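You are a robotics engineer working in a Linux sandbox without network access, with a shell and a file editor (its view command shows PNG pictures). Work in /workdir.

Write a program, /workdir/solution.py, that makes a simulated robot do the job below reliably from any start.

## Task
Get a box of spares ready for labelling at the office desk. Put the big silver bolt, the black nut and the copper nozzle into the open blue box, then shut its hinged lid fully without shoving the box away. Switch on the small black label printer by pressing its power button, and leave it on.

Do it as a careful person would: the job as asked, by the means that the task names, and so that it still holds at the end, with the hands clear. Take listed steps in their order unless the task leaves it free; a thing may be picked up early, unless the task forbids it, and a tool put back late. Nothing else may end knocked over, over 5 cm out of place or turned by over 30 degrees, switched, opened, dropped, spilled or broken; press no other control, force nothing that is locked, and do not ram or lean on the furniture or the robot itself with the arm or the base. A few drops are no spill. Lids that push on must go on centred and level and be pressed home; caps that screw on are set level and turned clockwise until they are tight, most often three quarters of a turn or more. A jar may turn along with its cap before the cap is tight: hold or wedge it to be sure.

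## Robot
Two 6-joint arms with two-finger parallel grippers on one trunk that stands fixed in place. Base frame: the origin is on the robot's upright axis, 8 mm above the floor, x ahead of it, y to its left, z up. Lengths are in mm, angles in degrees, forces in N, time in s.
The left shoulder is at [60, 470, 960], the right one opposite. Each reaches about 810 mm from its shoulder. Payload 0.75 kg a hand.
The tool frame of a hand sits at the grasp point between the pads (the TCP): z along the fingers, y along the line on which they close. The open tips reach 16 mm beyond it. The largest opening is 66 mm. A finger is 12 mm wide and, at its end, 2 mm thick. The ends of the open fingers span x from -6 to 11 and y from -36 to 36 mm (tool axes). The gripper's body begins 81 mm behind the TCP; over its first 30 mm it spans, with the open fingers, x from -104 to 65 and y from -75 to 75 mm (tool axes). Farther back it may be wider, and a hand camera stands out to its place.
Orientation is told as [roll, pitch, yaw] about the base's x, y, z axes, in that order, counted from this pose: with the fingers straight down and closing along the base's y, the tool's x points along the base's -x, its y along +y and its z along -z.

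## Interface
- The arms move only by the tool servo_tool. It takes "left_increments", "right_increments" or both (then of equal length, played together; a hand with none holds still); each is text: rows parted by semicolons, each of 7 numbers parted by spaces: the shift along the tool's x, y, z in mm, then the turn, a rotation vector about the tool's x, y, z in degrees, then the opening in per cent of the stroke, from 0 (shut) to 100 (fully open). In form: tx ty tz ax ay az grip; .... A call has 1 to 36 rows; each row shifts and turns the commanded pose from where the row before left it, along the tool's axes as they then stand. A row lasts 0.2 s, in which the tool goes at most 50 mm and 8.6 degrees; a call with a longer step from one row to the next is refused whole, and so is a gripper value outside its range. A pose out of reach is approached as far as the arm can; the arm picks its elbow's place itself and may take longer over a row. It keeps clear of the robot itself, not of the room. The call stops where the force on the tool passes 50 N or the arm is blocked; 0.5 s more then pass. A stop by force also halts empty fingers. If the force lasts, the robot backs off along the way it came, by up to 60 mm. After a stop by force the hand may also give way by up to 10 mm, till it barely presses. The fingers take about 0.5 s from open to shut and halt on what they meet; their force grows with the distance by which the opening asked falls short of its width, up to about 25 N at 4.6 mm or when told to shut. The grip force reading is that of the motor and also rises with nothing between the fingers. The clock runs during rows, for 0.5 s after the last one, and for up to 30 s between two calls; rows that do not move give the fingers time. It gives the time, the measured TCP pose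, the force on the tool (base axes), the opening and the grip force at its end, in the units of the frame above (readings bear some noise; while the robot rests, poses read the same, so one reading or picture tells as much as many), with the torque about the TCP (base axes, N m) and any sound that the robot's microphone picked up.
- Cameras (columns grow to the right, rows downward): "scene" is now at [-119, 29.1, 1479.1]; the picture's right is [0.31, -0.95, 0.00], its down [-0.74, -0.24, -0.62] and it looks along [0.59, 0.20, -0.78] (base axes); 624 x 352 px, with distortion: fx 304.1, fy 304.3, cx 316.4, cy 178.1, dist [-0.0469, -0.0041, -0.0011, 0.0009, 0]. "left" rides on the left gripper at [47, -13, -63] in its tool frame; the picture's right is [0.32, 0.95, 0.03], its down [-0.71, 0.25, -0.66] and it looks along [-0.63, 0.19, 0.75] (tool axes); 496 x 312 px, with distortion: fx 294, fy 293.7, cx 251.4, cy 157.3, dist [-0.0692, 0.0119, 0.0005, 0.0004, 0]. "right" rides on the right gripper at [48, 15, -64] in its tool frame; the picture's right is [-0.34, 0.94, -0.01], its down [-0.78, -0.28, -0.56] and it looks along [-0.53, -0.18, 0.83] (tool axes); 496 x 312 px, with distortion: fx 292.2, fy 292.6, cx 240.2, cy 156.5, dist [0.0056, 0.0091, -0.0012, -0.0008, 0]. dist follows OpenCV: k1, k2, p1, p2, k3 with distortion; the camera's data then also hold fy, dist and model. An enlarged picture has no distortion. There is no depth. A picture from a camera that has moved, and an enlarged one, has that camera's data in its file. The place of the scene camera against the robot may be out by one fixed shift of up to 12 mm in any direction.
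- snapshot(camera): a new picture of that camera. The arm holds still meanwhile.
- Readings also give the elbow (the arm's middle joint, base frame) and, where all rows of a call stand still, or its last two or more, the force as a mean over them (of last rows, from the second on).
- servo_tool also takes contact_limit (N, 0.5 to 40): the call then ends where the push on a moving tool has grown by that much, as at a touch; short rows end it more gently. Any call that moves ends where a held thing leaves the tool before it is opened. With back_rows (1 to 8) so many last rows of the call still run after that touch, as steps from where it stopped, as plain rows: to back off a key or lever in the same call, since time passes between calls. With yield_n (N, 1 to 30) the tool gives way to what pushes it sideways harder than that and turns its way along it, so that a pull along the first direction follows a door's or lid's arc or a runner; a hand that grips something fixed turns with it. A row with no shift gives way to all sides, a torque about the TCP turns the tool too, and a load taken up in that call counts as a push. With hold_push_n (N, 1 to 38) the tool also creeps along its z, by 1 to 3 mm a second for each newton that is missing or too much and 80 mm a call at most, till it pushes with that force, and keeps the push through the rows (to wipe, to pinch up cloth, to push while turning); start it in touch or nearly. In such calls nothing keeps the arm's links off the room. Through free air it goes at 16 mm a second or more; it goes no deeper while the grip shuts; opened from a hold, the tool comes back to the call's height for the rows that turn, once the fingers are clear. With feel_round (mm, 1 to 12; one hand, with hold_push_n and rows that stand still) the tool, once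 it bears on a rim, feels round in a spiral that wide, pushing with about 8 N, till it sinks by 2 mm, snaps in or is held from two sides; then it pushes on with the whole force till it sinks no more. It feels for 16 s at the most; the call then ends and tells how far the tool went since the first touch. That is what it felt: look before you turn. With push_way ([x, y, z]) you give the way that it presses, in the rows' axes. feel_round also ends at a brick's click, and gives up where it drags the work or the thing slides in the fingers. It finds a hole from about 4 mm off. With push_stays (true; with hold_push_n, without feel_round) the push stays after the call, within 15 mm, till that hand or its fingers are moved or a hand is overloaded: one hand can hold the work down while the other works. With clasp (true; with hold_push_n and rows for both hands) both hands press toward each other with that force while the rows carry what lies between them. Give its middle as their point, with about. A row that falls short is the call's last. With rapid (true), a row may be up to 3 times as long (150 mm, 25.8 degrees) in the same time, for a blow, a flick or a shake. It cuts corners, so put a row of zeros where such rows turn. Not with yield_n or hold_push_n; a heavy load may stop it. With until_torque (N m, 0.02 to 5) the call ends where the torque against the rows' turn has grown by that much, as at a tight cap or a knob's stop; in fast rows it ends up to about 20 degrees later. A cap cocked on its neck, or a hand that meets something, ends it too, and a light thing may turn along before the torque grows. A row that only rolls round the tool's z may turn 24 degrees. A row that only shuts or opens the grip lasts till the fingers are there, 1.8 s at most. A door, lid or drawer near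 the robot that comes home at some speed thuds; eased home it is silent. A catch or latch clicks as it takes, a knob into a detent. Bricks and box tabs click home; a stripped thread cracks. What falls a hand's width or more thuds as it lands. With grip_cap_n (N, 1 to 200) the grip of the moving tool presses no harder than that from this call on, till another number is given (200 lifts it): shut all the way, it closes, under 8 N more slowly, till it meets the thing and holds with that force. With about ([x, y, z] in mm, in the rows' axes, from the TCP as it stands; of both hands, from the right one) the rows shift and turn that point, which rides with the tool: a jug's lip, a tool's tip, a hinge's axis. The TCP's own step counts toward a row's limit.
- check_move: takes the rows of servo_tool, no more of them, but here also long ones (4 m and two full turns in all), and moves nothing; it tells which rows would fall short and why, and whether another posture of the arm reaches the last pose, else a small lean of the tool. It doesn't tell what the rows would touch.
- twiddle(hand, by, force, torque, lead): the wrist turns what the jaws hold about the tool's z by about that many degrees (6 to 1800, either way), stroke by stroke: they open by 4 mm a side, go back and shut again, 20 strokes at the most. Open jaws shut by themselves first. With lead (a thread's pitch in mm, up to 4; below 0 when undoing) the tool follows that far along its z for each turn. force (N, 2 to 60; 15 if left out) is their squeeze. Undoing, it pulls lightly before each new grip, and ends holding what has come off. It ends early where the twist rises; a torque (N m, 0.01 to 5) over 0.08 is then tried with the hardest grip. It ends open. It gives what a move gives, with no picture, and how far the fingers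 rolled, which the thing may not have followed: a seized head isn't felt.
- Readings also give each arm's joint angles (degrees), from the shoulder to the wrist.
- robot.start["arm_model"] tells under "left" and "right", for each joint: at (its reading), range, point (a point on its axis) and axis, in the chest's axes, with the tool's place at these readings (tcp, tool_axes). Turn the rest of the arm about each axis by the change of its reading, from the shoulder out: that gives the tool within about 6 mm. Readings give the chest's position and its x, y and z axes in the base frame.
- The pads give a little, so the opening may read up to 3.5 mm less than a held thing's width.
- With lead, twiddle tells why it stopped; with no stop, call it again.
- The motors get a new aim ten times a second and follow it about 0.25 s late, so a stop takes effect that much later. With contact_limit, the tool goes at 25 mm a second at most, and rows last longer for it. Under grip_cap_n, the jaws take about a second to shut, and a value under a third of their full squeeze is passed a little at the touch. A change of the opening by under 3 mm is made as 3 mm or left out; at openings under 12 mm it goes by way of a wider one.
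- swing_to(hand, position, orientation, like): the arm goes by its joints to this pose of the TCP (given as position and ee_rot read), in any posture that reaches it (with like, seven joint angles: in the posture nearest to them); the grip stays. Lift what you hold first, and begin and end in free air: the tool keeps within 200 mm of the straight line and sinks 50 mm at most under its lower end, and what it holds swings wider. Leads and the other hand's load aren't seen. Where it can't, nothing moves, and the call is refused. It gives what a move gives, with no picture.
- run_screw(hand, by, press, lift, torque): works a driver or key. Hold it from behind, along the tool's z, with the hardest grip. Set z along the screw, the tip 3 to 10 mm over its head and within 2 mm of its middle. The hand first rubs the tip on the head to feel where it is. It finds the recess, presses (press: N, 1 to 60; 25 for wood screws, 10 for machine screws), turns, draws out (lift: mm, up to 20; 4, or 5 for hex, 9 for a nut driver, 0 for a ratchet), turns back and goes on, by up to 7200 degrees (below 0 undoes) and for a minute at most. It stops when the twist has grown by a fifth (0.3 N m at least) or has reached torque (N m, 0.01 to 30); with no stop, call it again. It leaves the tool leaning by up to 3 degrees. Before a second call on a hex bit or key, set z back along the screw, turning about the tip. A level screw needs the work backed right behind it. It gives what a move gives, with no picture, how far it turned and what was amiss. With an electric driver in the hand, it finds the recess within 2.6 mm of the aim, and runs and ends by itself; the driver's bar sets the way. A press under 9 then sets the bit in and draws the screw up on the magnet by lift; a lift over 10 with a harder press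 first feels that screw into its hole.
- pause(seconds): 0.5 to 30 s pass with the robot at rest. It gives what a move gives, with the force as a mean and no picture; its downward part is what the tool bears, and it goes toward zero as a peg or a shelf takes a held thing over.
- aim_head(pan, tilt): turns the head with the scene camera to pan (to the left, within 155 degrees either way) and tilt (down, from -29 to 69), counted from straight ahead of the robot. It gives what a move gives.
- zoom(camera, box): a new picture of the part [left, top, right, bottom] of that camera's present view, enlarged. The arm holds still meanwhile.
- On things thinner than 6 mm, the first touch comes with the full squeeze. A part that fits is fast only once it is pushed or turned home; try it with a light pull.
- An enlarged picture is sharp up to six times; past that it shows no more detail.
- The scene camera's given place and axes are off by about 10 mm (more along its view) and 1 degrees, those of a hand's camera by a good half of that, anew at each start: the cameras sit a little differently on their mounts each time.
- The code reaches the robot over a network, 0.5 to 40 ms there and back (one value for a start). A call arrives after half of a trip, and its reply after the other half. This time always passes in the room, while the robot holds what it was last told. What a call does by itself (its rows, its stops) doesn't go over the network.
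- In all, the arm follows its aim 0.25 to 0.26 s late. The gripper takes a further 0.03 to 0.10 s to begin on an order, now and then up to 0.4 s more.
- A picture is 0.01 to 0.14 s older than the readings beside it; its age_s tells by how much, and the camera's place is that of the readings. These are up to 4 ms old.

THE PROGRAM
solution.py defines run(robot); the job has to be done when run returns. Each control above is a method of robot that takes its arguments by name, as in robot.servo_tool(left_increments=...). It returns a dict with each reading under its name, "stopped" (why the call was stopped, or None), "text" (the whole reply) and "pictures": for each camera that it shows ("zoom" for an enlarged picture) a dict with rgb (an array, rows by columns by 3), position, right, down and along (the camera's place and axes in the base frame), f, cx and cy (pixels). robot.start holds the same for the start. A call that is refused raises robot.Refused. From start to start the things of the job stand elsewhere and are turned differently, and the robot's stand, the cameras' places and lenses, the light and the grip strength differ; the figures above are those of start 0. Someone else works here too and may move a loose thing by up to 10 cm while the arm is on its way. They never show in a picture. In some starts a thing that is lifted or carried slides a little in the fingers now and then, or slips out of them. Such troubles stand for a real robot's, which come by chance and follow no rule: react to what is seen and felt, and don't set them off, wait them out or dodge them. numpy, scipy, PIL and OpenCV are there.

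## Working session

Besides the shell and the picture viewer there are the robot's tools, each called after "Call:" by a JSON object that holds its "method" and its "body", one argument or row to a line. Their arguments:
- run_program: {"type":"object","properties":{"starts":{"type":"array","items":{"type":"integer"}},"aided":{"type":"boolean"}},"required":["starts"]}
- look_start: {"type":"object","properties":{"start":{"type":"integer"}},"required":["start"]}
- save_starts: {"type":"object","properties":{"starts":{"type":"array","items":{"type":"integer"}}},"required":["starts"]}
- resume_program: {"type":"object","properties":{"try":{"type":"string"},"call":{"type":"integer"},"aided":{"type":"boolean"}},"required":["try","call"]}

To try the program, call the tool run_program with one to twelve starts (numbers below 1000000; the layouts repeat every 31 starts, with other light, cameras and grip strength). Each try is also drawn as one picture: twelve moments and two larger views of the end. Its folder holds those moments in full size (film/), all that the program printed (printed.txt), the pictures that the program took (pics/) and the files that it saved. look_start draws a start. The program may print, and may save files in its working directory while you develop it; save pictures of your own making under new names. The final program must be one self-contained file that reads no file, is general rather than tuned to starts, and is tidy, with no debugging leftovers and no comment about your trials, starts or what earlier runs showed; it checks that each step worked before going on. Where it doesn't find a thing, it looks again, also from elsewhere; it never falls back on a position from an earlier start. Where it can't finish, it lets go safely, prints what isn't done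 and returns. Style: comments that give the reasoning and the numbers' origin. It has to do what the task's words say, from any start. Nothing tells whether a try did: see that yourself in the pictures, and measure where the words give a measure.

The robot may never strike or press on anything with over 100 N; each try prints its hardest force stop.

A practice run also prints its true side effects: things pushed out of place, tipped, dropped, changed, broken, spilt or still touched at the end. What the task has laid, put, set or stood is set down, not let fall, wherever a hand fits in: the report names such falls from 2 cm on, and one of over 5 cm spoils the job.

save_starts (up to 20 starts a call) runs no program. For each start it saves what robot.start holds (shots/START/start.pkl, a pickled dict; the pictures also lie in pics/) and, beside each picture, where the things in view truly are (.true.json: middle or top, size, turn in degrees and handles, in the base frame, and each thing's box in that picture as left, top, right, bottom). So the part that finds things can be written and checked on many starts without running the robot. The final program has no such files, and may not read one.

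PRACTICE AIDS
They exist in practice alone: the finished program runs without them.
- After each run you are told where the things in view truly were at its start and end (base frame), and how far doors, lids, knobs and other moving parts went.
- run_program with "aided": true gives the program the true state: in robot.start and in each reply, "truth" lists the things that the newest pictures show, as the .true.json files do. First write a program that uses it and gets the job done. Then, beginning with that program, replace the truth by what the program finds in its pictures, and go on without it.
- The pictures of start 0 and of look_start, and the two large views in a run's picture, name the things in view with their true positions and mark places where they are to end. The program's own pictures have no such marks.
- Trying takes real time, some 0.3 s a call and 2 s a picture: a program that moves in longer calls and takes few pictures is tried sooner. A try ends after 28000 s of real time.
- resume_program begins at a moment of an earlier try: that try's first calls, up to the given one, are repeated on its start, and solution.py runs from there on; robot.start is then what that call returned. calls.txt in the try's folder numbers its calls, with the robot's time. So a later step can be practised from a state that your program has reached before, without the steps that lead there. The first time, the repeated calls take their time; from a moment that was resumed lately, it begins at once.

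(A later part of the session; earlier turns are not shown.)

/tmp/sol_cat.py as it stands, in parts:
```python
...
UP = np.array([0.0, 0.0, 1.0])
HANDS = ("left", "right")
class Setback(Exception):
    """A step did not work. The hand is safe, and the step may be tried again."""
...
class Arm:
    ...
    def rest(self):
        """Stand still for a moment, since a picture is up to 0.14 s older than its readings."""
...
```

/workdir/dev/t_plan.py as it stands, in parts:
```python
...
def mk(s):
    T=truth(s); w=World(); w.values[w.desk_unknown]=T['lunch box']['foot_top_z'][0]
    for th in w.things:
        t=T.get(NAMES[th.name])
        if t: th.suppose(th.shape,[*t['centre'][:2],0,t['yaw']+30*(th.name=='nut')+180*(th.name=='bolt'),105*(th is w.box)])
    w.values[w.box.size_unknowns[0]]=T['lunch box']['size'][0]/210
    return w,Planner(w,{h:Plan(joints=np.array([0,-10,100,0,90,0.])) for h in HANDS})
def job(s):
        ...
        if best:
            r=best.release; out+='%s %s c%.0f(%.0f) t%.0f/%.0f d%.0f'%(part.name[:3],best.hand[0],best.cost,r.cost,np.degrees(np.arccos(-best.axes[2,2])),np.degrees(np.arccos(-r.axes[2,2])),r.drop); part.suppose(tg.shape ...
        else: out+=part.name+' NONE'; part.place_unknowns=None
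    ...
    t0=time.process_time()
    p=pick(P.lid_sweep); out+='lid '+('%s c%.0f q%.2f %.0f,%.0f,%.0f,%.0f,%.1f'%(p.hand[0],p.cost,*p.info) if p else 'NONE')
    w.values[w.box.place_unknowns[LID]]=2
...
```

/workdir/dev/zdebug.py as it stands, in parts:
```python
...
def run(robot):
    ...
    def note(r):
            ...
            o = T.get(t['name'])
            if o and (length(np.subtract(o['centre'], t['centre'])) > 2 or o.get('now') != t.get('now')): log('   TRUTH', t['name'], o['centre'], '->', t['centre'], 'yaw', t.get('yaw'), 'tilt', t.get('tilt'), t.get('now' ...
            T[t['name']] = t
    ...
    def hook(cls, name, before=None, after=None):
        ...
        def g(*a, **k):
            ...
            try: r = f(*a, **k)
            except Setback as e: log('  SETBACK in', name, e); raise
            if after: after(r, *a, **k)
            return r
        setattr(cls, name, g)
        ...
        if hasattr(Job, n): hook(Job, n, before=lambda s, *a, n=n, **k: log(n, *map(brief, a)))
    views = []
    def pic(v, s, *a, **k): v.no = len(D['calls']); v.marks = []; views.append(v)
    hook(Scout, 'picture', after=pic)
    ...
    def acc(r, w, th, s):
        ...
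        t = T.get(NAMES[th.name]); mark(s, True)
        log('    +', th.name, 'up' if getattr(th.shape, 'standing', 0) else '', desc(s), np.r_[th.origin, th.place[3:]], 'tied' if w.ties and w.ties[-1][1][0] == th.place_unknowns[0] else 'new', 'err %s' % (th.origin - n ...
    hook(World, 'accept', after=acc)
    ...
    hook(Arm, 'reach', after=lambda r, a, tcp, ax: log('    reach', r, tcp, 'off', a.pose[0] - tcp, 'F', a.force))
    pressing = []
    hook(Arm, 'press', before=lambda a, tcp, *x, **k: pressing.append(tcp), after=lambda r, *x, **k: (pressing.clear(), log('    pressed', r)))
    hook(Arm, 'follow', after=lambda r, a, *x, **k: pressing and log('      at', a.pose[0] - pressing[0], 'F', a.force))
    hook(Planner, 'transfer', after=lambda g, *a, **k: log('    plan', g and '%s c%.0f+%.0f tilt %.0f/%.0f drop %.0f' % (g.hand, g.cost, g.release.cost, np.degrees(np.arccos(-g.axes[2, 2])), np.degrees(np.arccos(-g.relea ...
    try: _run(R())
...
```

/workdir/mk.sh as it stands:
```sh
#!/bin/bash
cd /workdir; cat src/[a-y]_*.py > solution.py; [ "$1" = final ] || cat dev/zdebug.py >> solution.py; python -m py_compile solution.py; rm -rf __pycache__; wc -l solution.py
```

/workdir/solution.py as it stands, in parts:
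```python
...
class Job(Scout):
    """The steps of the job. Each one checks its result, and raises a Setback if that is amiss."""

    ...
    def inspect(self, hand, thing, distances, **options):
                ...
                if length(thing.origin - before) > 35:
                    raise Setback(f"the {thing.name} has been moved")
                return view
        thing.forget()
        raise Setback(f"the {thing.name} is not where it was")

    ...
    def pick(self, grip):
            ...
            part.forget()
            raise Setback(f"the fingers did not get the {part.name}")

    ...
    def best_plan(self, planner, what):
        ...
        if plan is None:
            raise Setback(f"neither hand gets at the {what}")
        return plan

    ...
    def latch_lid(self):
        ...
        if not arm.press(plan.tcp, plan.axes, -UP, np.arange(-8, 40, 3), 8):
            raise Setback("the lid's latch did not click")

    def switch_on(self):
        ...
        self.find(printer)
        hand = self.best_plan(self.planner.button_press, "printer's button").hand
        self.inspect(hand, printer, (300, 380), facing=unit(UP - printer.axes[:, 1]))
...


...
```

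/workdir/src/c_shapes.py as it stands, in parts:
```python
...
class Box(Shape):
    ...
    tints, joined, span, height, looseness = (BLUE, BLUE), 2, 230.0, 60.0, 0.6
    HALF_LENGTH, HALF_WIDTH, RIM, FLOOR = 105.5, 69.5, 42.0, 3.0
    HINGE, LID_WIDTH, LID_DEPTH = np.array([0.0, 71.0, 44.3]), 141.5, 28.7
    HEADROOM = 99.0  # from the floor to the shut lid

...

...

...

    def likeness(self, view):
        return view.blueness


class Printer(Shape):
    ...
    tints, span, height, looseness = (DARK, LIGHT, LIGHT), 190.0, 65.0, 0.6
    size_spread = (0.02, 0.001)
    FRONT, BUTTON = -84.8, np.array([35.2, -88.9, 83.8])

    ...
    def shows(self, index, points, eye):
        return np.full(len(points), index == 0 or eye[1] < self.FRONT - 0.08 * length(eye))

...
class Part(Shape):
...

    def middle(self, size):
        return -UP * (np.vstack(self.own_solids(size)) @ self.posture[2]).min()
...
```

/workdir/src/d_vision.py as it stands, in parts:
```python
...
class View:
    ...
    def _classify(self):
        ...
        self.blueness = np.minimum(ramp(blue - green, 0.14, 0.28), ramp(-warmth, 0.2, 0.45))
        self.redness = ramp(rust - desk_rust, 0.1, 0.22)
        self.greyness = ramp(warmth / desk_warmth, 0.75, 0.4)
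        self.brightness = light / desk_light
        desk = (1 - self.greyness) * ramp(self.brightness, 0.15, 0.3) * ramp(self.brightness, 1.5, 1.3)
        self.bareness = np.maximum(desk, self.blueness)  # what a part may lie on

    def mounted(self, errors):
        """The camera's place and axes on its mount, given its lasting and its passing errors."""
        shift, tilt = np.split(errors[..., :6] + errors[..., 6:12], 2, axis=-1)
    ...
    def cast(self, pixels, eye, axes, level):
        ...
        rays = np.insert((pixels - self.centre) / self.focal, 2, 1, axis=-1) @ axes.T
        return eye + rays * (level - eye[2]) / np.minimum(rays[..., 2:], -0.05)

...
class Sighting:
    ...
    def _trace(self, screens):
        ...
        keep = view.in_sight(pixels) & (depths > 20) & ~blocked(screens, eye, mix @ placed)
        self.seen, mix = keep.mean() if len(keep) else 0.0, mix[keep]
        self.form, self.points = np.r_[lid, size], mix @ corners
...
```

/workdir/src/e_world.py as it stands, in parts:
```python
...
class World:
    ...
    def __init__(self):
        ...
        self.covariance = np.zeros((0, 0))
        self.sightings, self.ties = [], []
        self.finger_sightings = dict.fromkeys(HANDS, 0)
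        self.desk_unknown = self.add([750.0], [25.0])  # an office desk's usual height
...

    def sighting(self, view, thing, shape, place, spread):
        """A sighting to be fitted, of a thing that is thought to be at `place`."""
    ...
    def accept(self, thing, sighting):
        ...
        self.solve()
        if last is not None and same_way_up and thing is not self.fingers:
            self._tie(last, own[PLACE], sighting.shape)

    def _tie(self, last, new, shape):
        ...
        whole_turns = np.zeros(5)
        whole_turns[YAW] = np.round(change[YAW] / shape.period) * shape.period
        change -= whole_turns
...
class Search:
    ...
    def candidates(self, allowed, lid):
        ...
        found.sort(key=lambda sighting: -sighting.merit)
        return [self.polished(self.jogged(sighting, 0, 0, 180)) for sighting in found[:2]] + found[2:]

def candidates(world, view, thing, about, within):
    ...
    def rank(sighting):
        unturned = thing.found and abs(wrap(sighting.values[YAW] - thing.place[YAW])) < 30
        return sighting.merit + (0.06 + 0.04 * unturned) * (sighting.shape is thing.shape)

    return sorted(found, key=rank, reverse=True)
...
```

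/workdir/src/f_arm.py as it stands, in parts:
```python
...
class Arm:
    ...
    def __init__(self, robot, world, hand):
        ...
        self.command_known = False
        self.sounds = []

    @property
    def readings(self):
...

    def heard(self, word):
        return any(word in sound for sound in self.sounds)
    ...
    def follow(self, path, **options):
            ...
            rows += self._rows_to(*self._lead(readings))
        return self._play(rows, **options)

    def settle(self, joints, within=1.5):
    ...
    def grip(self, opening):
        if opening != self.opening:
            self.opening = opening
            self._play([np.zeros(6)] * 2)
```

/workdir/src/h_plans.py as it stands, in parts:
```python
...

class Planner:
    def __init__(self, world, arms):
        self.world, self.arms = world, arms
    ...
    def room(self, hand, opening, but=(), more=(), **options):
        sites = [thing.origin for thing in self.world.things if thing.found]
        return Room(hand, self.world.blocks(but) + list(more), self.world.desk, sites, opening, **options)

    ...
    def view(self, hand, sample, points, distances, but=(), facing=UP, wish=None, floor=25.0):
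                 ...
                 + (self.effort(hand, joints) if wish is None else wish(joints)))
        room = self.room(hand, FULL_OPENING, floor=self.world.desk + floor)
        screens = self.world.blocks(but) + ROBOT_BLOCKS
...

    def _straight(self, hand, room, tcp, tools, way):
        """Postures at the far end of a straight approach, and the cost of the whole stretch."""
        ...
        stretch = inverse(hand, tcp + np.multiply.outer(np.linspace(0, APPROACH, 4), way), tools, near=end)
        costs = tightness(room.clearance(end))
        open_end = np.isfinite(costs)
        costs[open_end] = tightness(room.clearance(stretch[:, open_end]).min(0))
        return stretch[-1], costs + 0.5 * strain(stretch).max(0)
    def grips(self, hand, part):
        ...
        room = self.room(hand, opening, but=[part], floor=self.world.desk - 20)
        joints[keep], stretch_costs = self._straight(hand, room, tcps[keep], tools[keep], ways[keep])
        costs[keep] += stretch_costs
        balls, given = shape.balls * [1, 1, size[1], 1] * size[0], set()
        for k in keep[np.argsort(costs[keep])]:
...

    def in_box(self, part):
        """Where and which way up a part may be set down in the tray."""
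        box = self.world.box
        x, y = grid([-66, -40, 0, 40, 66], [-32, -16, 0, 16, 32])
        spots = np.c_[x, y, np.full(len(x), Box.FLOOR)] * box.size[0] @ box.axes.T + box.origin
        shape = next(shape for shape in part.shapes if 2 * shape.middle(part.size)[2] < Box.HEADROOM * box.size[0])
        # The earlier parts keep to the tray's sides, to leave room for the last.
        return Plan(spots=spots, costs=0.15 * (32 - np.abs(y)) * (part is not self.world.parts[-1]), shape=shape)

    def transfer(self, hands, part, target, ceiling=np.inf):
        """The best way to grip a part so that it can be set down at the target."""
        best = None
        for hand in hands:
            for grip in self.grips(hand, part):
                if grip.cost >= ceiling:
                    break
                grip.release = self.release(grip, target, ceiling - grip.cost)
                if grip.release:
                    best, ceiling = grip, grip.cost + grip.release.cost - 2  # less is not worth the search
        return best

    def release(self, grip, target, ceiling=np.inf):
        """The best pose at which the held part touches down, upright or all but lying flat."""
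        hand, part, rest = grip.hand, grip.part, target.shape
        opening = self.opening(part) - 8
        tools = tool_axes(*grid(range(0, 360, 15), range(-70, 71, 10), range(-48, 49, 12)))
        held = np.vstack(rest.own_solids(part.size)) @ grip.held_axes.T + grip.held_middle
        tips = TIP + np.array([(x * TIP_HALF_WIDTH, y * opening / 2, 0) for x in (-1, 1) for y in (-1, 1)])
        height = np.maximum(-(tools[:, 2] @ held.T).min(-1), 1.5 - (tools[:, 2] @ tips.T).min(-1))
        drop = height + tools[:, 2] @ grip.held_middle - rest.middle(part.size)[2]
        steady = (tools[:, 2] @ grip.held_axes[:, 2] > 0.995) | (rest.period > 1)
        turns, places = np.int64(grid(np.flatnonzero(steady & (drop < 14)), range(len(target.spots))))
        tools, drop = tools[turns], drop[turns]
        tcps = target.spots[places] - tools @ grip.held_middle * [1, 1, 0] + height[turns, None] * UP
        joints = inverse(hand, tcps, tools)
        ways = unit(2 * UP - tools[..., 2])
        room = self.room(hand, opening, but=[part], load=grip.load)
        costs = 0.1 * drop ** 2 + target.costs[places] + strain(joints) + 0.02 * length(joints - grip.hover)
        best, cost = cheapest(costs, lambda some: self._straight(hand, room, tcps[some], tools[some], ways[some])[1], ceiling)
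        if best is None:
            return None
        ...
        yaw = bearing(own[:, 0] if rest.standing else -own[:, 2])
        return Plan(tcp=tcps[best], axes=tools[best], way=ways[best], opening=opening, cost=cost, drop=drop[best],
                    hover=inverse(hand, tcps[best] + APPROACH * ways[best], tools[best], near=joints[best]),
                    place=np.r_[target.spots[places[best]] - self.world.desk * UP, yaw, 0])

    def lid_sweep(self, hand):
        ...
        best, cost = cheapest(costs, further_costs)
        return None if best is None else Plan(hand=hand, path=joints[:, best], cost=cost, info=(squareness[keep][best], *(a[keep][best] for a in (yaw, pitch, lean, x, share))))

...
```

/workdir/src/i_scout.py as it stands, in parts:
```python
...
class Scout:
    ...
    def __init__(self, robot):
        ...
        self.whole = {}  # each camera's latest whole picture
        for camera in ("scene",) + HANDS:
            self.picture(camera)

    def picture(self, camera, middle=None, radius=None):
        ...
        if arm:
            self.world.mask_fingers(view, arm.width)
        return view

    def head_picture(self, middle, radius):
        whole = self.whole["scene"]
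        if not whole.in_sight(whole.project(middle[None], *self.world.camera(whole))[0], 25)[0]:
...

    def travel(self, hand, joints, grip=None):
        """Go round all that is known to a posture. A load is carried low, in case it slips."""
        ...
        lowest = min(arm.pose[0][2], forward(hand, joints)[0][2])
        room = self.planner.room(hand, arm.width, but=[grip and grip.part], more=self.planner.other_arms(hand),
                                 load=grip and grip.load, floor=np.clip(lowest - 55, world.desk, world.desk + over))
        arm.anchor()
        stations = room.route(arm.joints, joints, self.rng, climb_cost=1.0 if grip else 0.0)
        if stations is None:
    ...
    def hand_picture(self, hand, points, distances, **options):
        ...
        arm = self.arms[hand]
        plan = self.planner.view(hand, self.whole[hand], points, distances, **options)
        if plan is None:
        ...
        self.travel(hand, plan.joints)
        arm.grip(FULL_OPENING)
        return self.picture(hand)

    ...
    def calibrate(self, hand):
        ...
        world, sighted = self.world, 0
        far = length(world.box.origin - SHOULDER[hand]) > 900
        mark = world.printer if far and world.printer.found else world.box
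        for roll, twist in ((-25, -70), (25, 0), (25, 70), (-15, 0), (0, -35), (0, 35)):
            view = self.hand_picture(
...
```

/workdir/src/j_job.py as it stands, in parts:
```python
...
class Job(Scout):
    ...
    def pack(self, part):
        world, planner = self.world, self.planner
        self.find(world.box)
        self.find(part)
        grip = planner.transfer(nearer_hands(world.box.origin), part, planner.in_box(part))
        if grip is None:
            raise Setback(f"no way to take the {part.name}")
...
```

View /workdir/dev/m.png

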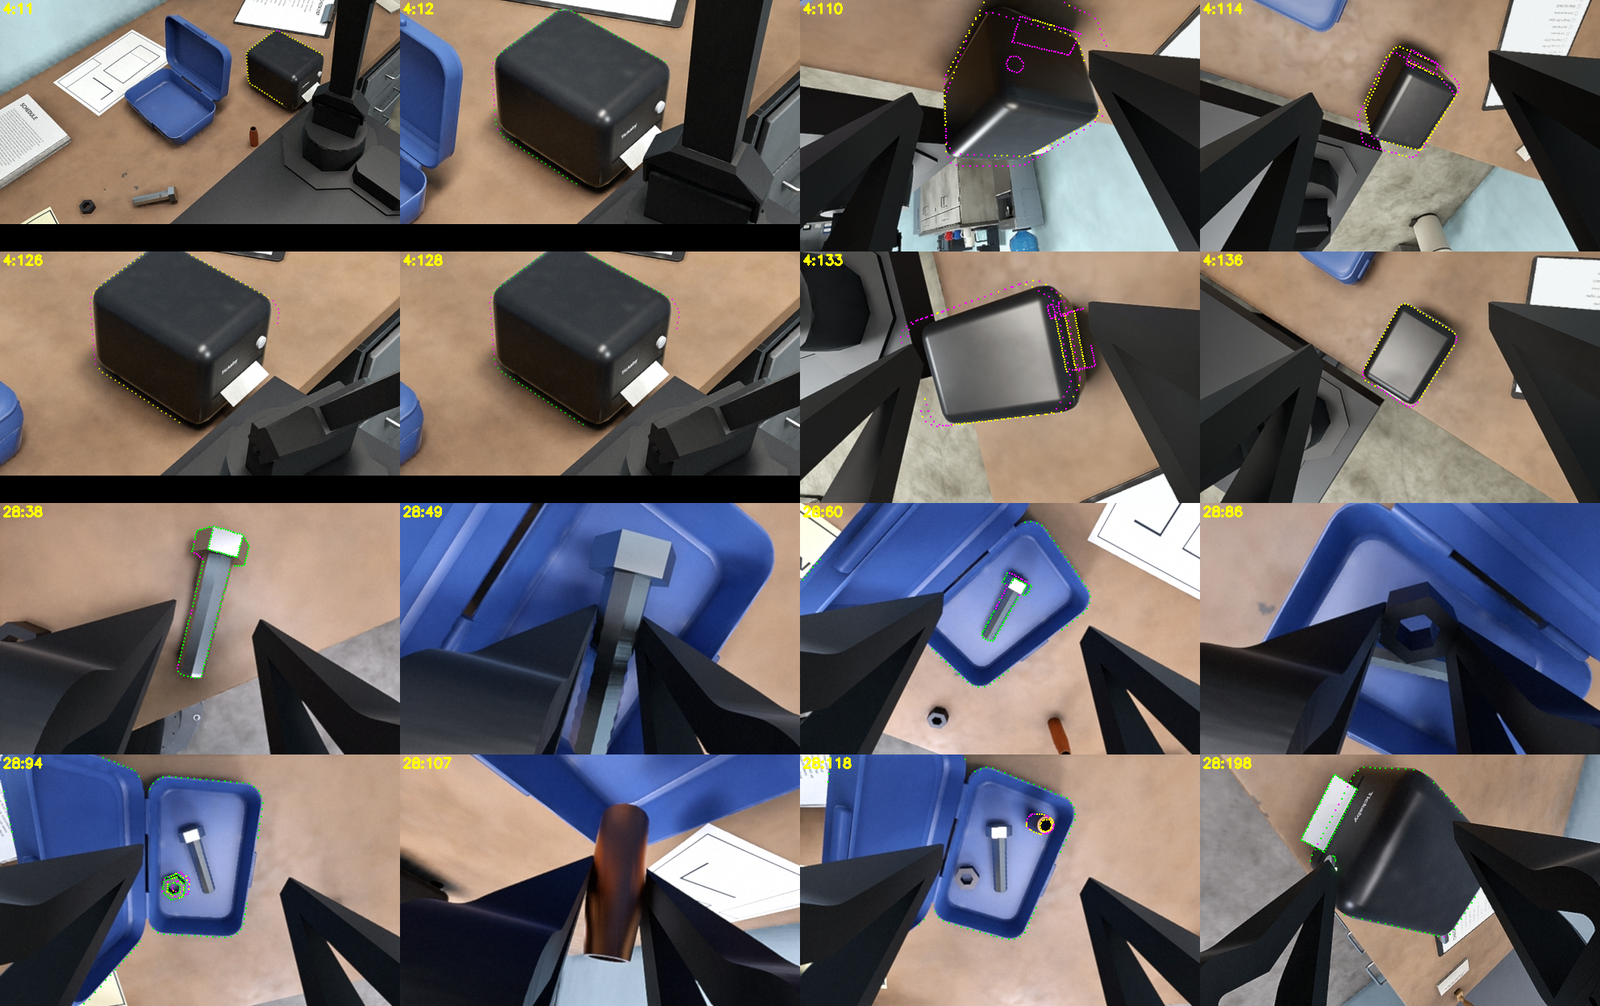

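```bash
cd /workdir/dev; python - <<'E'
from t_plan import *
for s in range(31):
    t=truth(s).get('label printer',{}); print(s,t.get('size'),end='; ')
E
```

```text
0 [130.0, 170.0, 130.0]; 1 [130.0, 170.0, 130.0]; 2 [130.0, 170.0, 130.0]; 3 None; 4 [130.0, 170.0, 130.0]; 5 [130.0, 170.0, 130.0]; 6 [130.0, 170.0, 130.0]; 7 None; 8 [130.0, 170.0, 130.0]; 9 [130.0, 170.0, 130.0]; 10 [130.0, 170.0, 130.0]; 11 None; 12 [130.0, 170.0, 130.0]; 13 None; 14 None; 15 [130.0, 170.0, 130.0]; 16 [130.0, 170.0, 130.0]; 17 [130.0, 170.0, 130.0]; 18 None; 19 None; 20 None; 21 None; 22 [130.0, 170.0, 130.0]; 23 [130.0, 170.0, 130.0]; 24 [130.0, 170.0, 130.0]; 25 None; 26 None; 27 None; 28 [130.0, 170.0, 130.0]; 29 None; 30 None; 
```

```bash
cd /workdir; python - <<'E'
def sub(f,a,b):
    s=open(f).read(); assert s.count(a)>=1,(f,a); open(f,'w').write(s.replace(a,b,1))
f='src/c_shapes.py'
sub(f,"HEADROOM = 99.0  # from the floor to the shut lid","HEADROOM = 63.0  # from floor to shut lid, less 3.5 mm for the error in a part's measured height")
sub(f,"105.5, 69.5, 42.0, 3.0","105.5, 69.5, 42.0, 3.6")
sub(f,"    size_spread = (0.02, 0.001)\n    FRONT, BUTTON = -84.8, np.array([35.2, -88.9, 83.8])","    size_spread = (0.006, 0.001)\n    FRONT, BUTTON, LAMP = -84.8, np.array([35.2, -88.9, 83.8]), np.array([35.2, -85.5, 101.0])")
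sub(f,'''        return np.full(len(points), index == 0 or eye[1] < self.FRONT - 0.08 * length(eye))''','''        """The lower edges are lost in the printer's shadow."""
        if index == 0:
            return points[:, 2] > 27
        return np.full(len(points), eye[1] < self.FRONT - 0.08 * length(eye))''')
sub(f,'''    def likeness(self, view):
        return view.blueness
''','''    def likeness(self, view):
        return view.blueness
''')
f='src/d_vision.py'
sub(f,"self.seen, mix = keep.mean() if len(keep) else 0.0, mix[keep]","outer = np.less(owners, shape.joined)\n        self.seen, mix = keep[outer].sum() / max(outer.sum(), 1), mix[keep]")
sub(f,"        self.greyness = ramp(warmth / desk_warmth, 0.75, 0.4)\n        self.brightness = light / desk_light\n","")
sub(f,"        self.redness = ramp(rust - desk_rust, 0.1, 0.22)\n",'''        self.greyness = ramp(warmth / desk_warmth, 0.75, 0.4)
        self.brightness = light / desk_light
        # Copper that mirrors the blue box looks dark purple.
        purple = ramp(rust - desk_rust, -0.16, -0.04) * ramp(blue - green, 0.05, 0.2) * ramp(self.brightness, 0.7, 0.5)
        self.redness = np.maximum(ramp(rust - desk_rust, 0.1, 0.22), purple)
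        self.greenness = ramp(green - np.maximum(red, blue), 0.12, 0.25) * ramp(self.rgb[..., 1], 90, 130)
''')
f='src/e_world.py'
sub(f,"self.sightings, self.ties = [], []","self.sightings, self.ties = [], []\n        self.sites = []  # all places where things have been seen: there is desk between them")
sub(f,'''        if last is not None and same_way_up and thing is not self.fingers:
            self._tie(last, own[PLACE], sighting.shape)
''','''        if thing is self.fingers:
            return
        if last is not None and same_way_up:
            self._tie(last, own[PLACE], sighting.shape)
        if all(length(thing.origin - site) > 40 for site in self.sites):
            self.sites.append(thing.origin)
''')
sub(f,"whole_turns[YAW] = np.round(change[YAW] / shape.period) * shape.period","period = min(shape.period, 180)  # a thing taken back to front has not moved either\n        whole_turns[YAW] = np.round(change[YAW] / period) * period")
sub(f,"        return [self.polished(self.jogged(sighting, 0, 0, 180)) for sighting in found[:2]] + found[2:]","        best = [self.polished(self.jogged(sighting, 0, 0, 180)) for sighting in found[:2]]\n        return best + [self.fitted(*one.values[[X, Y, YAW, LID]] + [0, 0, 180, 0]) for one in best] + found[2:]")
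sub(f,'''        unturned = thing.found and abs(wrap(sighting.values[YAW] - thing.place[YAW])) < 30
        return sighting.merit + (0.06 + 0.04 * unturned) * (sighting.shape is thing.shape)
''','''        """In doubt, a thing is as it was, and the printer faces whoever sits at the desk."""
        yaw = sighting.values[YAW]
        if thing is world.printer:
            likely = abs(wrap(yaw + 90 - bearing(about - SHOULDER[nearer_hands(about)[0]]))) < 90
        else:
            likely = thing.sighting is not None and abs(wrap(yaw - thing.sighting.values[YAW])) < 45
        return sighting.merit + (0.06 + 0.07 * likely) * (sighting.shape is thing.shape)
''')
sub(f,'''            likely = abs(wrap(yaw + 90 - bearing(about - SHOULDER[nearer_hands(about)[0]]))) < 90''','''            spot = np.r_[sighting.values[:2], world.desk]
            likely = abs(wrap(yaw + 90 - bearing(spot - SHOULDER[nearer_hands(spot)[0]]))) < 90''')
sub(f,'''    def sighting(self, view''','''    def box_astray(self, view):
        """Whether a picture has blue beside the box, or desk in it; for views that hide its outline."""
        box, (eye, axes) = self.box, self.camera(view)
        pixels = np.transpose(grid(*(range(2, side, 4) for side in view.size)))
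        ends = view.cast(pixels, eye, axes, self.desk)
        shown = view.in_sight(pixels) & ~blocked(view.screens, eye, ends)
        column, row = pixels[shown].astype(int).T
        half = np.array([Box.HALF_LENGTH, Box.HALF_WIDTH, Box.RIM / 2]) * box.size[0]
        both = [(box.origin + half[2] * UP, box.axes, half), box.blocks()[4]]
        core, rind = (blocked([(*where, size + more) for *where, size in both], eye, ends[shown]) for more in (-12, 8))
        blue = view.blueness[row, column] > 0.6
        desk = view.bareness[row, column] - view.blueness[row, column] > 0.8
        self.astray = (np.sum(blue & ~rind) + np.sum(desk & core)) / max(np.sum(blue | core), 100)
        return self.astray > 0.06

    def sighting(self, view''')
f='src/d_vision.py'
sub(f,"        return eye + rays * (level - eye[2]) / np.minimum(rays[..., 2:], -0.05)","        return eye + rays * (level - eye[2]) / np.minimum(rays[..., 2:], -0.05)")

f='src/f_arm.py'
sub(f,"        self.sounds = []\n","        self.sounds = []\n        self.held = None  # the grip in which it holds a part\n")
sub(f,'''    def heard(self''','''    def spans(self, part):
        """Whether the fingers have halted at a part's width; the pads give by up to 3.5 mm."""
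        return -8 < self.width - part.shape.width * part.size[0] < 6

    def heard(self''')
sub(f,'''        return self._play(rows, **options)
''','''        through = self._play(rows, **options)
        if self.held and self.width < 5:
            part, self.held = self.held.part, None
            part.last_seen = np.r_[self.pose[0][:2], self.world.desk]
            raise Setback(f"the {part.name} has slipped out")
        return through
''')
sub(f,'''            self.opening = opening
''','''            self.opening, self.held = opening, None
''')

f='src/h_plans.py'
sub(f,'''        sites = [thing.origin for thing in self.world.things if thing.found]
        return Room(hand, self.world.blocks(but) + list(more), self.world.desk, sites, opening, **options)''','''        return Room(hand, self.world.blocks(but) + list(more), self.world.desk, self.world.sites, opening, **options)''')
sub(f,"room = self.room(hand, FULL_OPENING, floor=self.world.desk + floor)","held = self.arms[hand].held\n        room = self.room(hand, FULL_OPENING, floor=self.world.desk + floor, load=held and held.load)")
sub(f,"def _straight(self, hand, room, tcp, tools, way):","def _straight(self, hand, room, tcp, tools, way, least):")
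sub(f,"costs = tightness(room.clearance(end))","costs = tightness(room.clearance(end), least)")
sub(f,"tightness(room.clearance(stretch[:, open_end]).min(0))","tightness(room.clearance(stretch[:, open_end]).min(0), least)")
sub(f,"tcps[keep], tools[keep], ways[keep])","tcps[keep], tools[keep], ways[keep], 0)")
sub(f,"tools[some], ways[some])[1]","tools[some], ways[some], 2)[1]")
s=open(f).read(); a=s.index("    def in_box("); b=s.index("    def release(")
s=s[:a]+'''    def in_box(self, part):
        """Targets in the tray: one for each way up in which the part is steady and fits."""
        box = self.world.box
        x, y = grid([-66, -40, 0, 40, 66], [-32, -16, 0, 16, 32])
        spots = np.c_[x, y, np.full(len(x), Box.FLOOR)] * box.size[0] @ box.axes.T + box.origin
        # The earlier parts keep to the tray's sides, to leave room for the last.
        costs = 0.2 * (32 - np.abs(y)) * (part is not self.world.parts[-1])
        shapes = part.shapes if isinstance(part.shape, Nozzle) else part.shapes[:1]
        return [Plan(spots=spots, costs=costs, shape=shape) for shape in shapes
                if 2 * shape.middle(part.size)[2] < Box.HEADROOM * box.size[0]]

    def on_desk(self, part, view):
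        """Targets on bare desk, with room around, from which a part can be taken anew."""
        world = self.world
        x, y = grid(range(-400, 401, 40), range(-400, 401, 40))
        spots = world.box.origin + np.c_[x, y, 0 * x]
        known = np.vstack(world.sites + [world.box.corners()])
        hull = cv2.convexHull(np.float32(known[:, :2]))
        spots = spots[[cv2.pointPolygonTest(hull, tuple(spot[:2]), True) > 0 for spot in spots]]
        pixels = view.project(spots[:, None] + ring(35, 0, 8), *world.camera(view))[0]
        bare = cv2.remap(view.bareness, np.float32(pixels), None, cv2.INTER_NEAREST).mean(-1)
        gap = distance_to(world.blocks(but=[part]) + ROBOT_BLOCKS, spots + 60 * UP)
        stretch = length((spots - SHOULDER[nearer_hands(world.box.origin)[0]])[:, :2])
        costs = (60 * (1 - bare) + 0.004 * np.maximum(170 - gap, 0) ** 2 + 0.2 * np.maximum(stretch - 480, 0)
                 + 100 * (length(spots - part.origin) < 50))
        best = np.argsort(costs)[:30]
        return [Plan(spots=spots[best], costs=costs[best] - costs.min(), shape=part.shape)]

    def transfer(self, hands, part, targets, ceiling=np.inf):
        """The best way to grip a part so that it can be set down at one of the targets."""
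        best = None
        for hand in hands:
            for grip in self.grips(hand, part):
                if grip.cost >= ceiling:
                    break
                grip.release = self.best_release(grip, targets, ceiling - grip.cost)
                if grip.release:
                    best, ceiling = grip, grip.cost + grip.release.cost - 2  # less is not worth the search
        return best

    def best_release(self, grip, targets, ceiling=np.inf):
        return best_of(self.release(grip, target, ceiling) for target in targets)

'''+s[b:]
s=s.replace("place=np.r_[target.spots","shape=rest, place=np.r_[target.spots")
s=s.replace('''class Planner:
''','''def best_of(plans):
    return min(filter(None, plans), key=lambda plan: plan.cost, default=None)


class Planner:
''')
open(f,'w').write(s)

f='src/i_scout.py'
sub(f,"def travel(self, hand, joints, grip=None):","def travel(self, hand, joints):")
sub(f,'''but=[grip and grip.part], more=self.planner.other_arms(hand),
                                 load=grip and grip.load,''','''more=self.planner.other_arms(hand),
                                 load=arm.held and arm.held.load,''')
sub(f,"1.0 if grip else 0.0","1.0 if arm.held else 0.0")
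sub(f,"        arm.grip(FULL_OPENING)\n","        if not arm.held:\n            arm.grip(FULL_OPENING)\n")
sub(f,'''            self.world.mask_fingers(view, arm.width)
''','''            self.world.mask_fingers(view, arm.width)
            if arm.held:
                tcp, axes = arm.pose
                view.screens += [(tcp + axes @ ball[:3], axes, np.full(3, ball[3] + 3)) for ball in arm.held.load]
''')
sub(f,'''        for camera in ("scene",) + HANDS:
            self.picture(camera)
''','''        self.first = {camera: self.picture(camera) for camera in ("scene",) + HANDS}
''')
sub(f,"self.planner.view(hand, self.whole[hand],","self.planner.view(hand, self.whole[hand] if arm.held else self.first[hand],")
sub(f,'''        far = length(world.box.origin - SHOULDER[hand]) > 900
        mark = world.printer if far and world.printer.found else world.box
''','''        self.find(world.box)
        far = length(world.box.origin - SHOULDER[hand]) > 900
        mark = world.printer if far and world.printer.found else world.box
''')
f='dev/t_plan.py'
sub(f,"part.suppose(tg.shape,r.place)","part.suppose(r.shape,r.place); out+='' if r.shape.standing else 'L'")
sub(f,"    w.values[w.box.size_unknowns[0]]=T['lunch box']['size'][0]/210\n",'''    for th in w.things:
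        if th.found:
            w.sites.append(th.origin); z=T[NAMES[th.name]].get('size',[1,1,1])
            w.values[th.size_unknowns]={'box':(z[0]/210,1),'printer':(1,1),'bolt':(z[0]/93,1),'nut':(z[0]/33,1),'nozzle':(z[0]/22,z[2]/60/(z[0]/22))}[th.name]
''')
E
cd dev; python t_plan.py | cut -d'|' -f1,3 | paste - - 
```

```text
 0 bol l c2(5) t0/12 d2L 0s| noz l c7(10) t40/40 d0 1s	 1 bol l c2(5) t10/10 d0L 0s| noz l c91(14) t51/50 d0 2s
 2 bol l c1(4) t0/0 d0L 0s| noz l c4(5) t10/10 d0 2s	 3 bol l c5(9) t30/31 d7L 0s| noz l c13(16) t50/50 d0 2s
 4 bol r c1(3) t0/24 d3L 0s| noz r c2(1) t20/20 d0 1s	 5 bol l c11(5) t20/23 d1L 0s| noz l c10(38) t40/32 d10L 8s
 6 bol l c1(3) t0/24 d3L 0s| noz l c3(2) t20/20 d0 1s	 7 bol l c2(5) t0/0 d0L 0s| noz l c4(14) t30/30 d0 3s
 8 bol l c1(5) t0/24 d3L 0s| noz l c7(27) t40/32 d10L 6s	 9 bol l c29(12) t40/32 d8L 1s| noz l c13(18) t40/40 d0 4s
10 bol r c1(3) t0/24 d2L 0s| noz r c1(1) t0/0 d0 1s	11 bol l c3(9) t20/31 d3L 0s| noz l c7(7) t30/30 d0 1s
12 bol r c2(10) t10/10 d0L 1s| noz r c1(6) t10/10 d0 1s	13 bol l c4(19) t20/26 d7L 3s| noz l c13(40) t40/40 d0 4s
14 bol l c2(8) t10/10 d-0L 1s| noz l c7(16) t30/30 d0 4s	15 bol l c2(5) t10/10 d0L 0s| noz l c4(8) t10/10 d0 2s
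16 bol l c7(4) t12/0 d1L 0s| noz l c13(52) t50/16 d14L 9s	17 bol r c2(5) t0/12 d2L 0s| noz r c5(15) t30/30 d0 2s
18 bol l c1(4) t0/0 d0L 0s| noz l c11(1) t0/0 d0 0s	19 bol l c1(4) t0/24 d2L 0s| noz l c1(2) t10/10 d0 1s
20 bol l c2(8) t0/24 d2L 0s| noz l c7(49) t40/32 d10L 4s	21 bol l c1(4) t0/0 d0L 0s| noz l c9(11) t40/40 d0 3s
22 bol l c9(6) t23/23 d3L 1s| noz l c6(35) t30/38 d13L 8s	23 bol r c43(5) t20/23 d2L 0s| noz r c6(36) t30/38 d13L 10s
24 bolt NONE 1s| noz r c9(17) t40/40 d0 1s	25 bol l c1(4) t0/0 d0L 0s| noz l c13(37) t50/26 d14L 9s
26 bol l c8(3) t12/24 d3L 0s| noz l c1(1) t0/0 d0 1s	27 bol l c1(5) t0/26 d6L 0s| noz l c3(2) t20/20 d0 1s
28 bol l c8(5) t16/26 d3L 1s| noz l c7(53) t40/31 d13L 7s	29 bol l c1(4) t0/24 d3L 0s| noz l c28(6) t40/40 d0 1s
30 bol l c2(3) t0/24 d2L 0s| noz l c4(1) t30/30 d0 0s	
```

```bash
cd /workdir; python - <<'E'
def sub(f,a,b):
    s=open(f).read(); assert s.count(a)>=1,(f,a); open(f,'w').write(s.replace(a,b,1))
f='src/h_plans.py'
s=open(f).read(); a=s.index("        steady = (tools"); b=s.index("        return Plan(tcp=tcps[best], axes=tools[best], way")
s=s[:a]+'''        # A nozzle stays upright only if it is set down so, and topples only if it leans far.
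        uprightness = np.abs(tools[:, 2] @ grip.held_axes[:, 2])
        settles = uprightness > (0.995 if isinstance(rest, Nozzle) else 0.8) if rest.standing else uprightness < 0.65
        turns, places = np.int64(grid(np.flatnonzero(settles & (drop < 16.5)), range(len(target.spots))))
        tools, drop, spots = tools[turns], drop[turns], target.spots[places]
        tcps = spots - tools @ grip.held_middle * [1, 1, 0] + height[turns, None] * UP
        joints = inverse(hand, tcps, tools)
        ways = unit(2 * UP - tools[..., 2])
        yaws = bearing(tools @ (grip.held_axes[:, 0] if rest.standing else -grip.held_axes[:, 2]))
        room = self.room(hand, opening, but=[part], load=grip.load)
        costs = ((0.05 if isinstance(rest, Nozzle) else 0.1) * drop ** 2 + target.costs[places] + strain(joints)
                 + 0.02 * length(joints - grip.hover))
        balls = rest.sized_balls(part.size)

        def further_costs(some):
            lying = spots[some, None] + (balls[:, :3] @ rest.posture.T + rest.middle(part.size)) @ turn(2, -yaws[some])
            return (tightness((distance_to(room.blocks, lying) - balls[:, 3]).min(-1), 2, 10)
                    + self._straight(hand, room, tcps[some], tools[some], ways[some], 2)[1])

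        best, cost = cheapest(costs, further_costs, ceiling)
        if best is None:
            return None
'''+s[b:]
s=s.replace("np.r_[target.spots[places[best]] - self.world.desk * UP, yaw, 0]","np.r_[spots[best] - self.world.desk * UP, yaws[best], 0]")
s=s.replace("shape.balls * [1, 1, size[1], 1] * size[0], set()","shape.sized_balls(size), set()")
s=s.replace('''        return best_of(self.release(grip, target, ceiling) for target in targets)
''','''        best = None
        for target in targets:
            best = self.release(grip, target, best.cost if best else ceiling) or best
        return best
''')
s=s.replace(", info=(squareness[keep][best], *(a[keep][best] for a in (yaw, pitch, lean, x, share)))","")
open(f,'w').write(s)
sub('dev/t_plan.py',"'%s c%.0f q%.2f %.0f,%.0f,%.0f,%.0f,%.1f'%(p.hand[0],p.cost,*p.info)","'%s c%.0f'%(p.hand[0],p.cost)")
sub('src/c_shapes.py','''    def middle(self, size):''','''    def sized_balls(self, size):
        """Balls (x, y, z, radius) that fill the part, in its own axes."""
        return self.balls * [1, 1, size[1], 1] * size[0]

    def middle(self, size):''')
f='dev/zdebug.py'
sub(f,"np.r_[th.origin, th.place[3:]],","np.r_[th.origin, th.place[3:]].round().astype(int), 's%.3f' % (th.size[0] * th.size[1]),")
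sub(f,"    pressing = []","    hook(World, 'box_astray', after=lambda r, w, v: log('    astray', v.camera, r, '%.3f' % w.__dict__.get('astray', 0)))\n    pressing = []")
sub(f,"if o and (length","if o and not (J and any(a.opening == 0 and a.width > 5 for a in J[0].arms.values()) and t['name'][:3] in 'hex gas') and (length")
sub(f,"    views = []\n","    views = []; hook(Scout, 'survey', before=J.append)\n")
sub(f,"except Setback as e: log('  SETBACK in', name, e); raise","except Setback as e:\n                if not hasattr(e, 'logged'): e.logged = 1; log('  SETBACK in', name, e)\n                raise")
sub(f,"drop %.0f' % (","drop %.0f %s' % (")
sub(f,"g.release.drop)","g.release.drop, g.release.place.round())")
E
cat > src/j_job.py <<'E'
# ---------------------------------------------------------------------------- the job

class Job(Scout):
    """The steps of the job. Each one checks its result, and raises a Setback if that is amiss."""

    def attempt(self, step, *arguments, tries=6):
        for _ in range(tries):
            try:
                step(*arguments)
                return True
            except (Setback, self.robot.Refused) as setback:
                print(f"Setback: {setback}")
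        return False

    def inspect(self, hand, thing, distances, points=None, **options):
        """Get a thing's exact place from near by. `points` are those of it that matter most."""
        self.calibrate(hand)
        for factor in (1, 1.6):
            view = self.hand_picture(hand, thing.corners() if points is None else points,
                                     factor * np.array(distances), **{"but": [thing], **options})
            before = thing.origin
            if self.resight(view, thing):
                if length(thing.origin - before) > 35:
                    raise Setback(f"the {thing.name} has been moved")
                return view
        thing.forget()
        raise Setback(f"the {thing.name} is not where it was")

    def last_look(self, hand, thing):
        """How far a thing is off its known place, just before the hand goes in."""
        view, before = self.picture(hand), thing.origin
        sighting = confirm(self.world, view, thing)
        if sighting is not thing.sighting and sighting.seen > 0.5 and sighting.match < 0.45:
            if not discover(self.world, view, thing, before, SHIFTED):
                thing.forget()
        if not thing.found or length(thing.origin - before) > 6:
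            raise Setback(f"the {thing.name} has been moved")
        return thing.origin - before

    def check_box(self, hand):
        """Make sure that the box is still in place, when the hand is too near to see all of it."""
        world = self.world
        if world.box_astray(self.picture(hand)) or world.box_astray(self.head_picture(world.box.origin, 200)):
            self.inspect(hand, world.box, (280, 360))
            raise Setback("the box seemed out of place")

    def choose_grip(self, part, hands):
        """A grip with which the part goes into the box; failing that, to a better spot on the desk."""
        planner = self.planner
        grip = planner.transfer(hands, part, planner.in_box(part))
        if grip is None or grip.cost + grip.release.cost > 70:
            spots = planner.on_desk(part, self.overview)
            grip = planner.transfer(hands, part, spots, grip.cost + grip.release.cost - 50 if grip else np.inf) or grip
        if grip is None:
            raise Setback(f"there is no way to take the {part.name}")
        return grip

    def pick(self, grip):
        arm, part, opening = self.arms[grip.hand], grip.part, self.planner.opening(grip.part)
        arm.grip(opening)
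        self.travel(grip.hand, grip.hover)
        grip.tcp = grip.tcp + self.last_look(grip.hand, part)
        part.forget()
        if arm.reach(grip.tcp, grip.axes):
            arm.grip(0.0)
        if arm.spans(part):
            arm.held = grip
        else:
            arm.grip(max(opening, arm.width + 8))
        arm.line(grip.tcp + APPROACH * grip.way, grip.axes)
        if not arm.held:
            raise Setback(f"the fingers did not get the {part.name}")

    def set_down(self, arm, pose, opening):
        """Lower the held part along a planned way, let go where it touches, and draw back."""
        arm.reach(pose.tcp + UP, pose.axes)
        if length(arm.pose[0] - pose.tcp) < 12:
            arm.grip(opening)
        arm.line(pose.tcp + APPROACH * pose.way, pose.axes)
        if arm.held:
            raise Setback(f"something is in the way of the {arm.held.part.name}")

    def put(self, grip):
        arm, part = self.arms[grip.hand], grip.part
        if not arm.held:
            return
        self.find(self.world.box)
        # A plan serves once; after a setback the box may stand elsewhere.
        release, grip.release = grip.release or self.planner.best_release(grip, self.planner.in_box(part)), None
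        if release is None:
            raise Setback(f"there is no way to put the {part.name} into the box")
        self.travel(grip.hand, release.hover)
        self.check_box(grip.hand)
        self.set_down(arm, release, release.opening)
        part.suppose(release.shape, release.place)

    def take_back(self, grip):
        if self.arms[grip.hand].held:
            self.travel(grip.hand, grip.hover)
            self.set_down(self.arms[grip.hand], grip, self.planner.opening(grip.part))

    def check_tray(self, hand, part):
        """See that a part just let go is in the tray. Shiny parts may not be recognised there."""
        world, box = self.world, self.world.box
        floor = box.origin + (ring(1, 0) * [90, 55, 0] + 15 * UP) @ box.axes.T
        view = self.inspect(hand, box, (250, 310), points=np.vstack([floor, part.corners()[::3]]), but=[part] + world.parts)
        for other in world.parts:
            if other.found and world.in_tray(other.origin):
                self.resight(view, other)

    def pack(self, part):
        world = self.world
        self.find(world.box)
        self.find(part)
        if world.in_tray(part.origin):
            return
        grip = self.choose_grip(part, nearer_hands(world.box.origin))
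        self.inspect(grip.hand, part, (160, 200), wish=lambda joints: 0.1 * length(joints - grip.hover))
        grip = self.choose_grip(part, [grip.hand])
        self.pick(grip)
        if not self.attempt(self.put, grip, tries=3):
            self.attempt(self.take_back, grip, tries=3)
        if not (part.found and world.in_tray(part.origin)):
            raise Setback(f"the {part.name} is not in the box yet")
        self.check_tray(grip.hand, part)
        if not world.in_tray(part.origin):
            raise Setback(f"the {part.name} lies beside the box")

    def surest_hand(self, planner, what):
        plan = best_of(map(planner, HANDS))
        if plan is None:
            raise Setback(f"neither hand gets at the {what}")
        return plan.hand

    def swing_lid(self):
        box = self.world.box
        self.find(box)
        if box.place[LID] < LID_FALLS:
            return
        hand = self.surest_hand(self.planner.lid_sweep, "lid")
        self.inspect(hand, box, (300, 380))
        plan, arm = self.planner.lid_sweep(hand), self.arms[hand]
        if plan is None:
            raise Setback("the lid is out of reach")
        self.travel(hand, plan.path[0])
        self.check_box(hand)
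        arm.follow([posture for a, b in zip(plan.path, plan.path[1:]) for posture in np.linspace(a, b, 3)[1:]])
        box.suppose(box.shape, np.r_[box.place[:LID], 2.5])
        self.inspect(hand, box, (300, 380), floor=200)

    def latch_lid(self):
        box = self.world.box
        self.swing_lid()
        hand = self.surest_hand(self.planner.lid_press, "lid")
        if box.sighting.view.camera != hand:
            self.inspect(hand, box, (300, 380))
        plan, arm = self.planner.lid_press(hand), self.arms[hand]
        arm.grip(0.0)
        self.travel(hand, plan.hover)
        self.check_box(hand)
        if not arm.press(plan.tcp, plan.axes, -UP, np.arange(-8, 45, 3), 8):
            raise Setback("the lid's latch did not click")

    def lamp_is_lit(self, hand, **options):
        """Look at the printer's front from near by, which also tells just where its button is."""
        printer = self.world.printer
        front = np.vstack([Printer.LAMP + ring(22, 0) @ turn(0, 90.0),
                           [(x, Printer.FRONT, z) for x in (-64, 0, 64) for z in (45, 130)]])
        view = self.inspect(hand, printer, (230, 290), points=printer.origin + front @ printer.axes.T,
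                            facing=unit(0.4 * UP - printer.axes[:, 1]), **options)
        spots = printer.origin + (Printer.LAMP + np.transpose(grid(range(-8, 9), [0], range(-8, 9)))) @ printer.axes.T
        pixels = view.project(spots, *self.world.camera(view))[0]
        if printer.sighting.detail < 0.6 or view.in_sight(pixels).mean() < 0.8:
            raise Setback("the printer's front is not in sight")
        column, row = np.round(pixels[view.in_sight(pixels)]).astype(int).T
        self.green = view.greenness[row, column].sum()
        return self.green > 4

    def switch_on(self):
        printer = self.world.printer
        self.find(printer)
        hand = self.surest_hand(self.planner.button_press, "printer's button")
        plan, arm = self.planner.button_press(hand), self.arms[hand]
        if printer.sighting.view.camera != hand:
            self.inspect(hand, printer, (320, 400), facing=unit(UP - printer.axes[:, 1]), floor=100)
        if self.lamp_is_lit(hand, wish=lambda joints: 0.1 * length(joints - plan.hover)):
            return
        plan = self.planner.button_press(hand)
        arm.grip(0.0)
        self.travel(hand, plan.hover)
        self.picture(hand)
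        arm.press(plan.tcp, plan.axes, printer.axes[:, 1], np.arange(-6, 25, 1.2), 10)
        if not self.lamp_is_lit(hand):
            raise Setback("the printer's lamp is dark")


def run(robot):
    job = Job(robot)
    job.survey()
    for thing in job.world.things:
        job.attempt(job.find, thing, tries=1)
    if all([job.attempt(job.pack, part, tries=5) for part in job.world.parts]):
        job.attempt(job.latch_lid, tries=3)
    job.attempt(job.switch_on, tries=3)
    job.attempt(job.withdraw, HANDS)
E
python - <<'E'
f='/workdir/dev/zdebug.py'; s=open(f).read()
s=s.replace("    pressing = []","    hook(Job, 'lamp_is_lit', after=lambda r, j, *a, **k: log('    lamp', r, getattr(j, 'green', '')))\n    pressing = []")
open(f,'w').write(s)
E
bash mk.sh; cd dev;  python t_plan.py 5 8 16 20 22 23 25 28 | cut -d'|' -f1,3 | paste - - 
```

```text
2040 solution.py
 5 bol l c11(5) t20/23 d1L 0s| noz l c10(25) t40/23 d14L 9s	 8 bol l c1(5) t0/24 d3L 0s| noz l c7(22) t40/32 d10L 8s
16 bol l c7(4) t12/0 d1L 0s| noz l c9(69) t30/41 d15L 13s	20 bol l c2(8) t0/24 d2L 1s| noz l c12(37) t50/36 d15L 5s
22 bol l c9(6) t23/23 d3L 1s| noz l c10(51) t50/31 d9L 13s	23 bol r c43(5) t20/23 d2L 0s| noz r c4(25) t30/41 d15L 13s
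25 bol l c1(4) t0/0 d0L 0s| noz l c13(29) t50/26 d14L 12s	28 bol l c8(5) t16/26 d3L 1s| noz l c9(45) t40/37 d15L 10s
```

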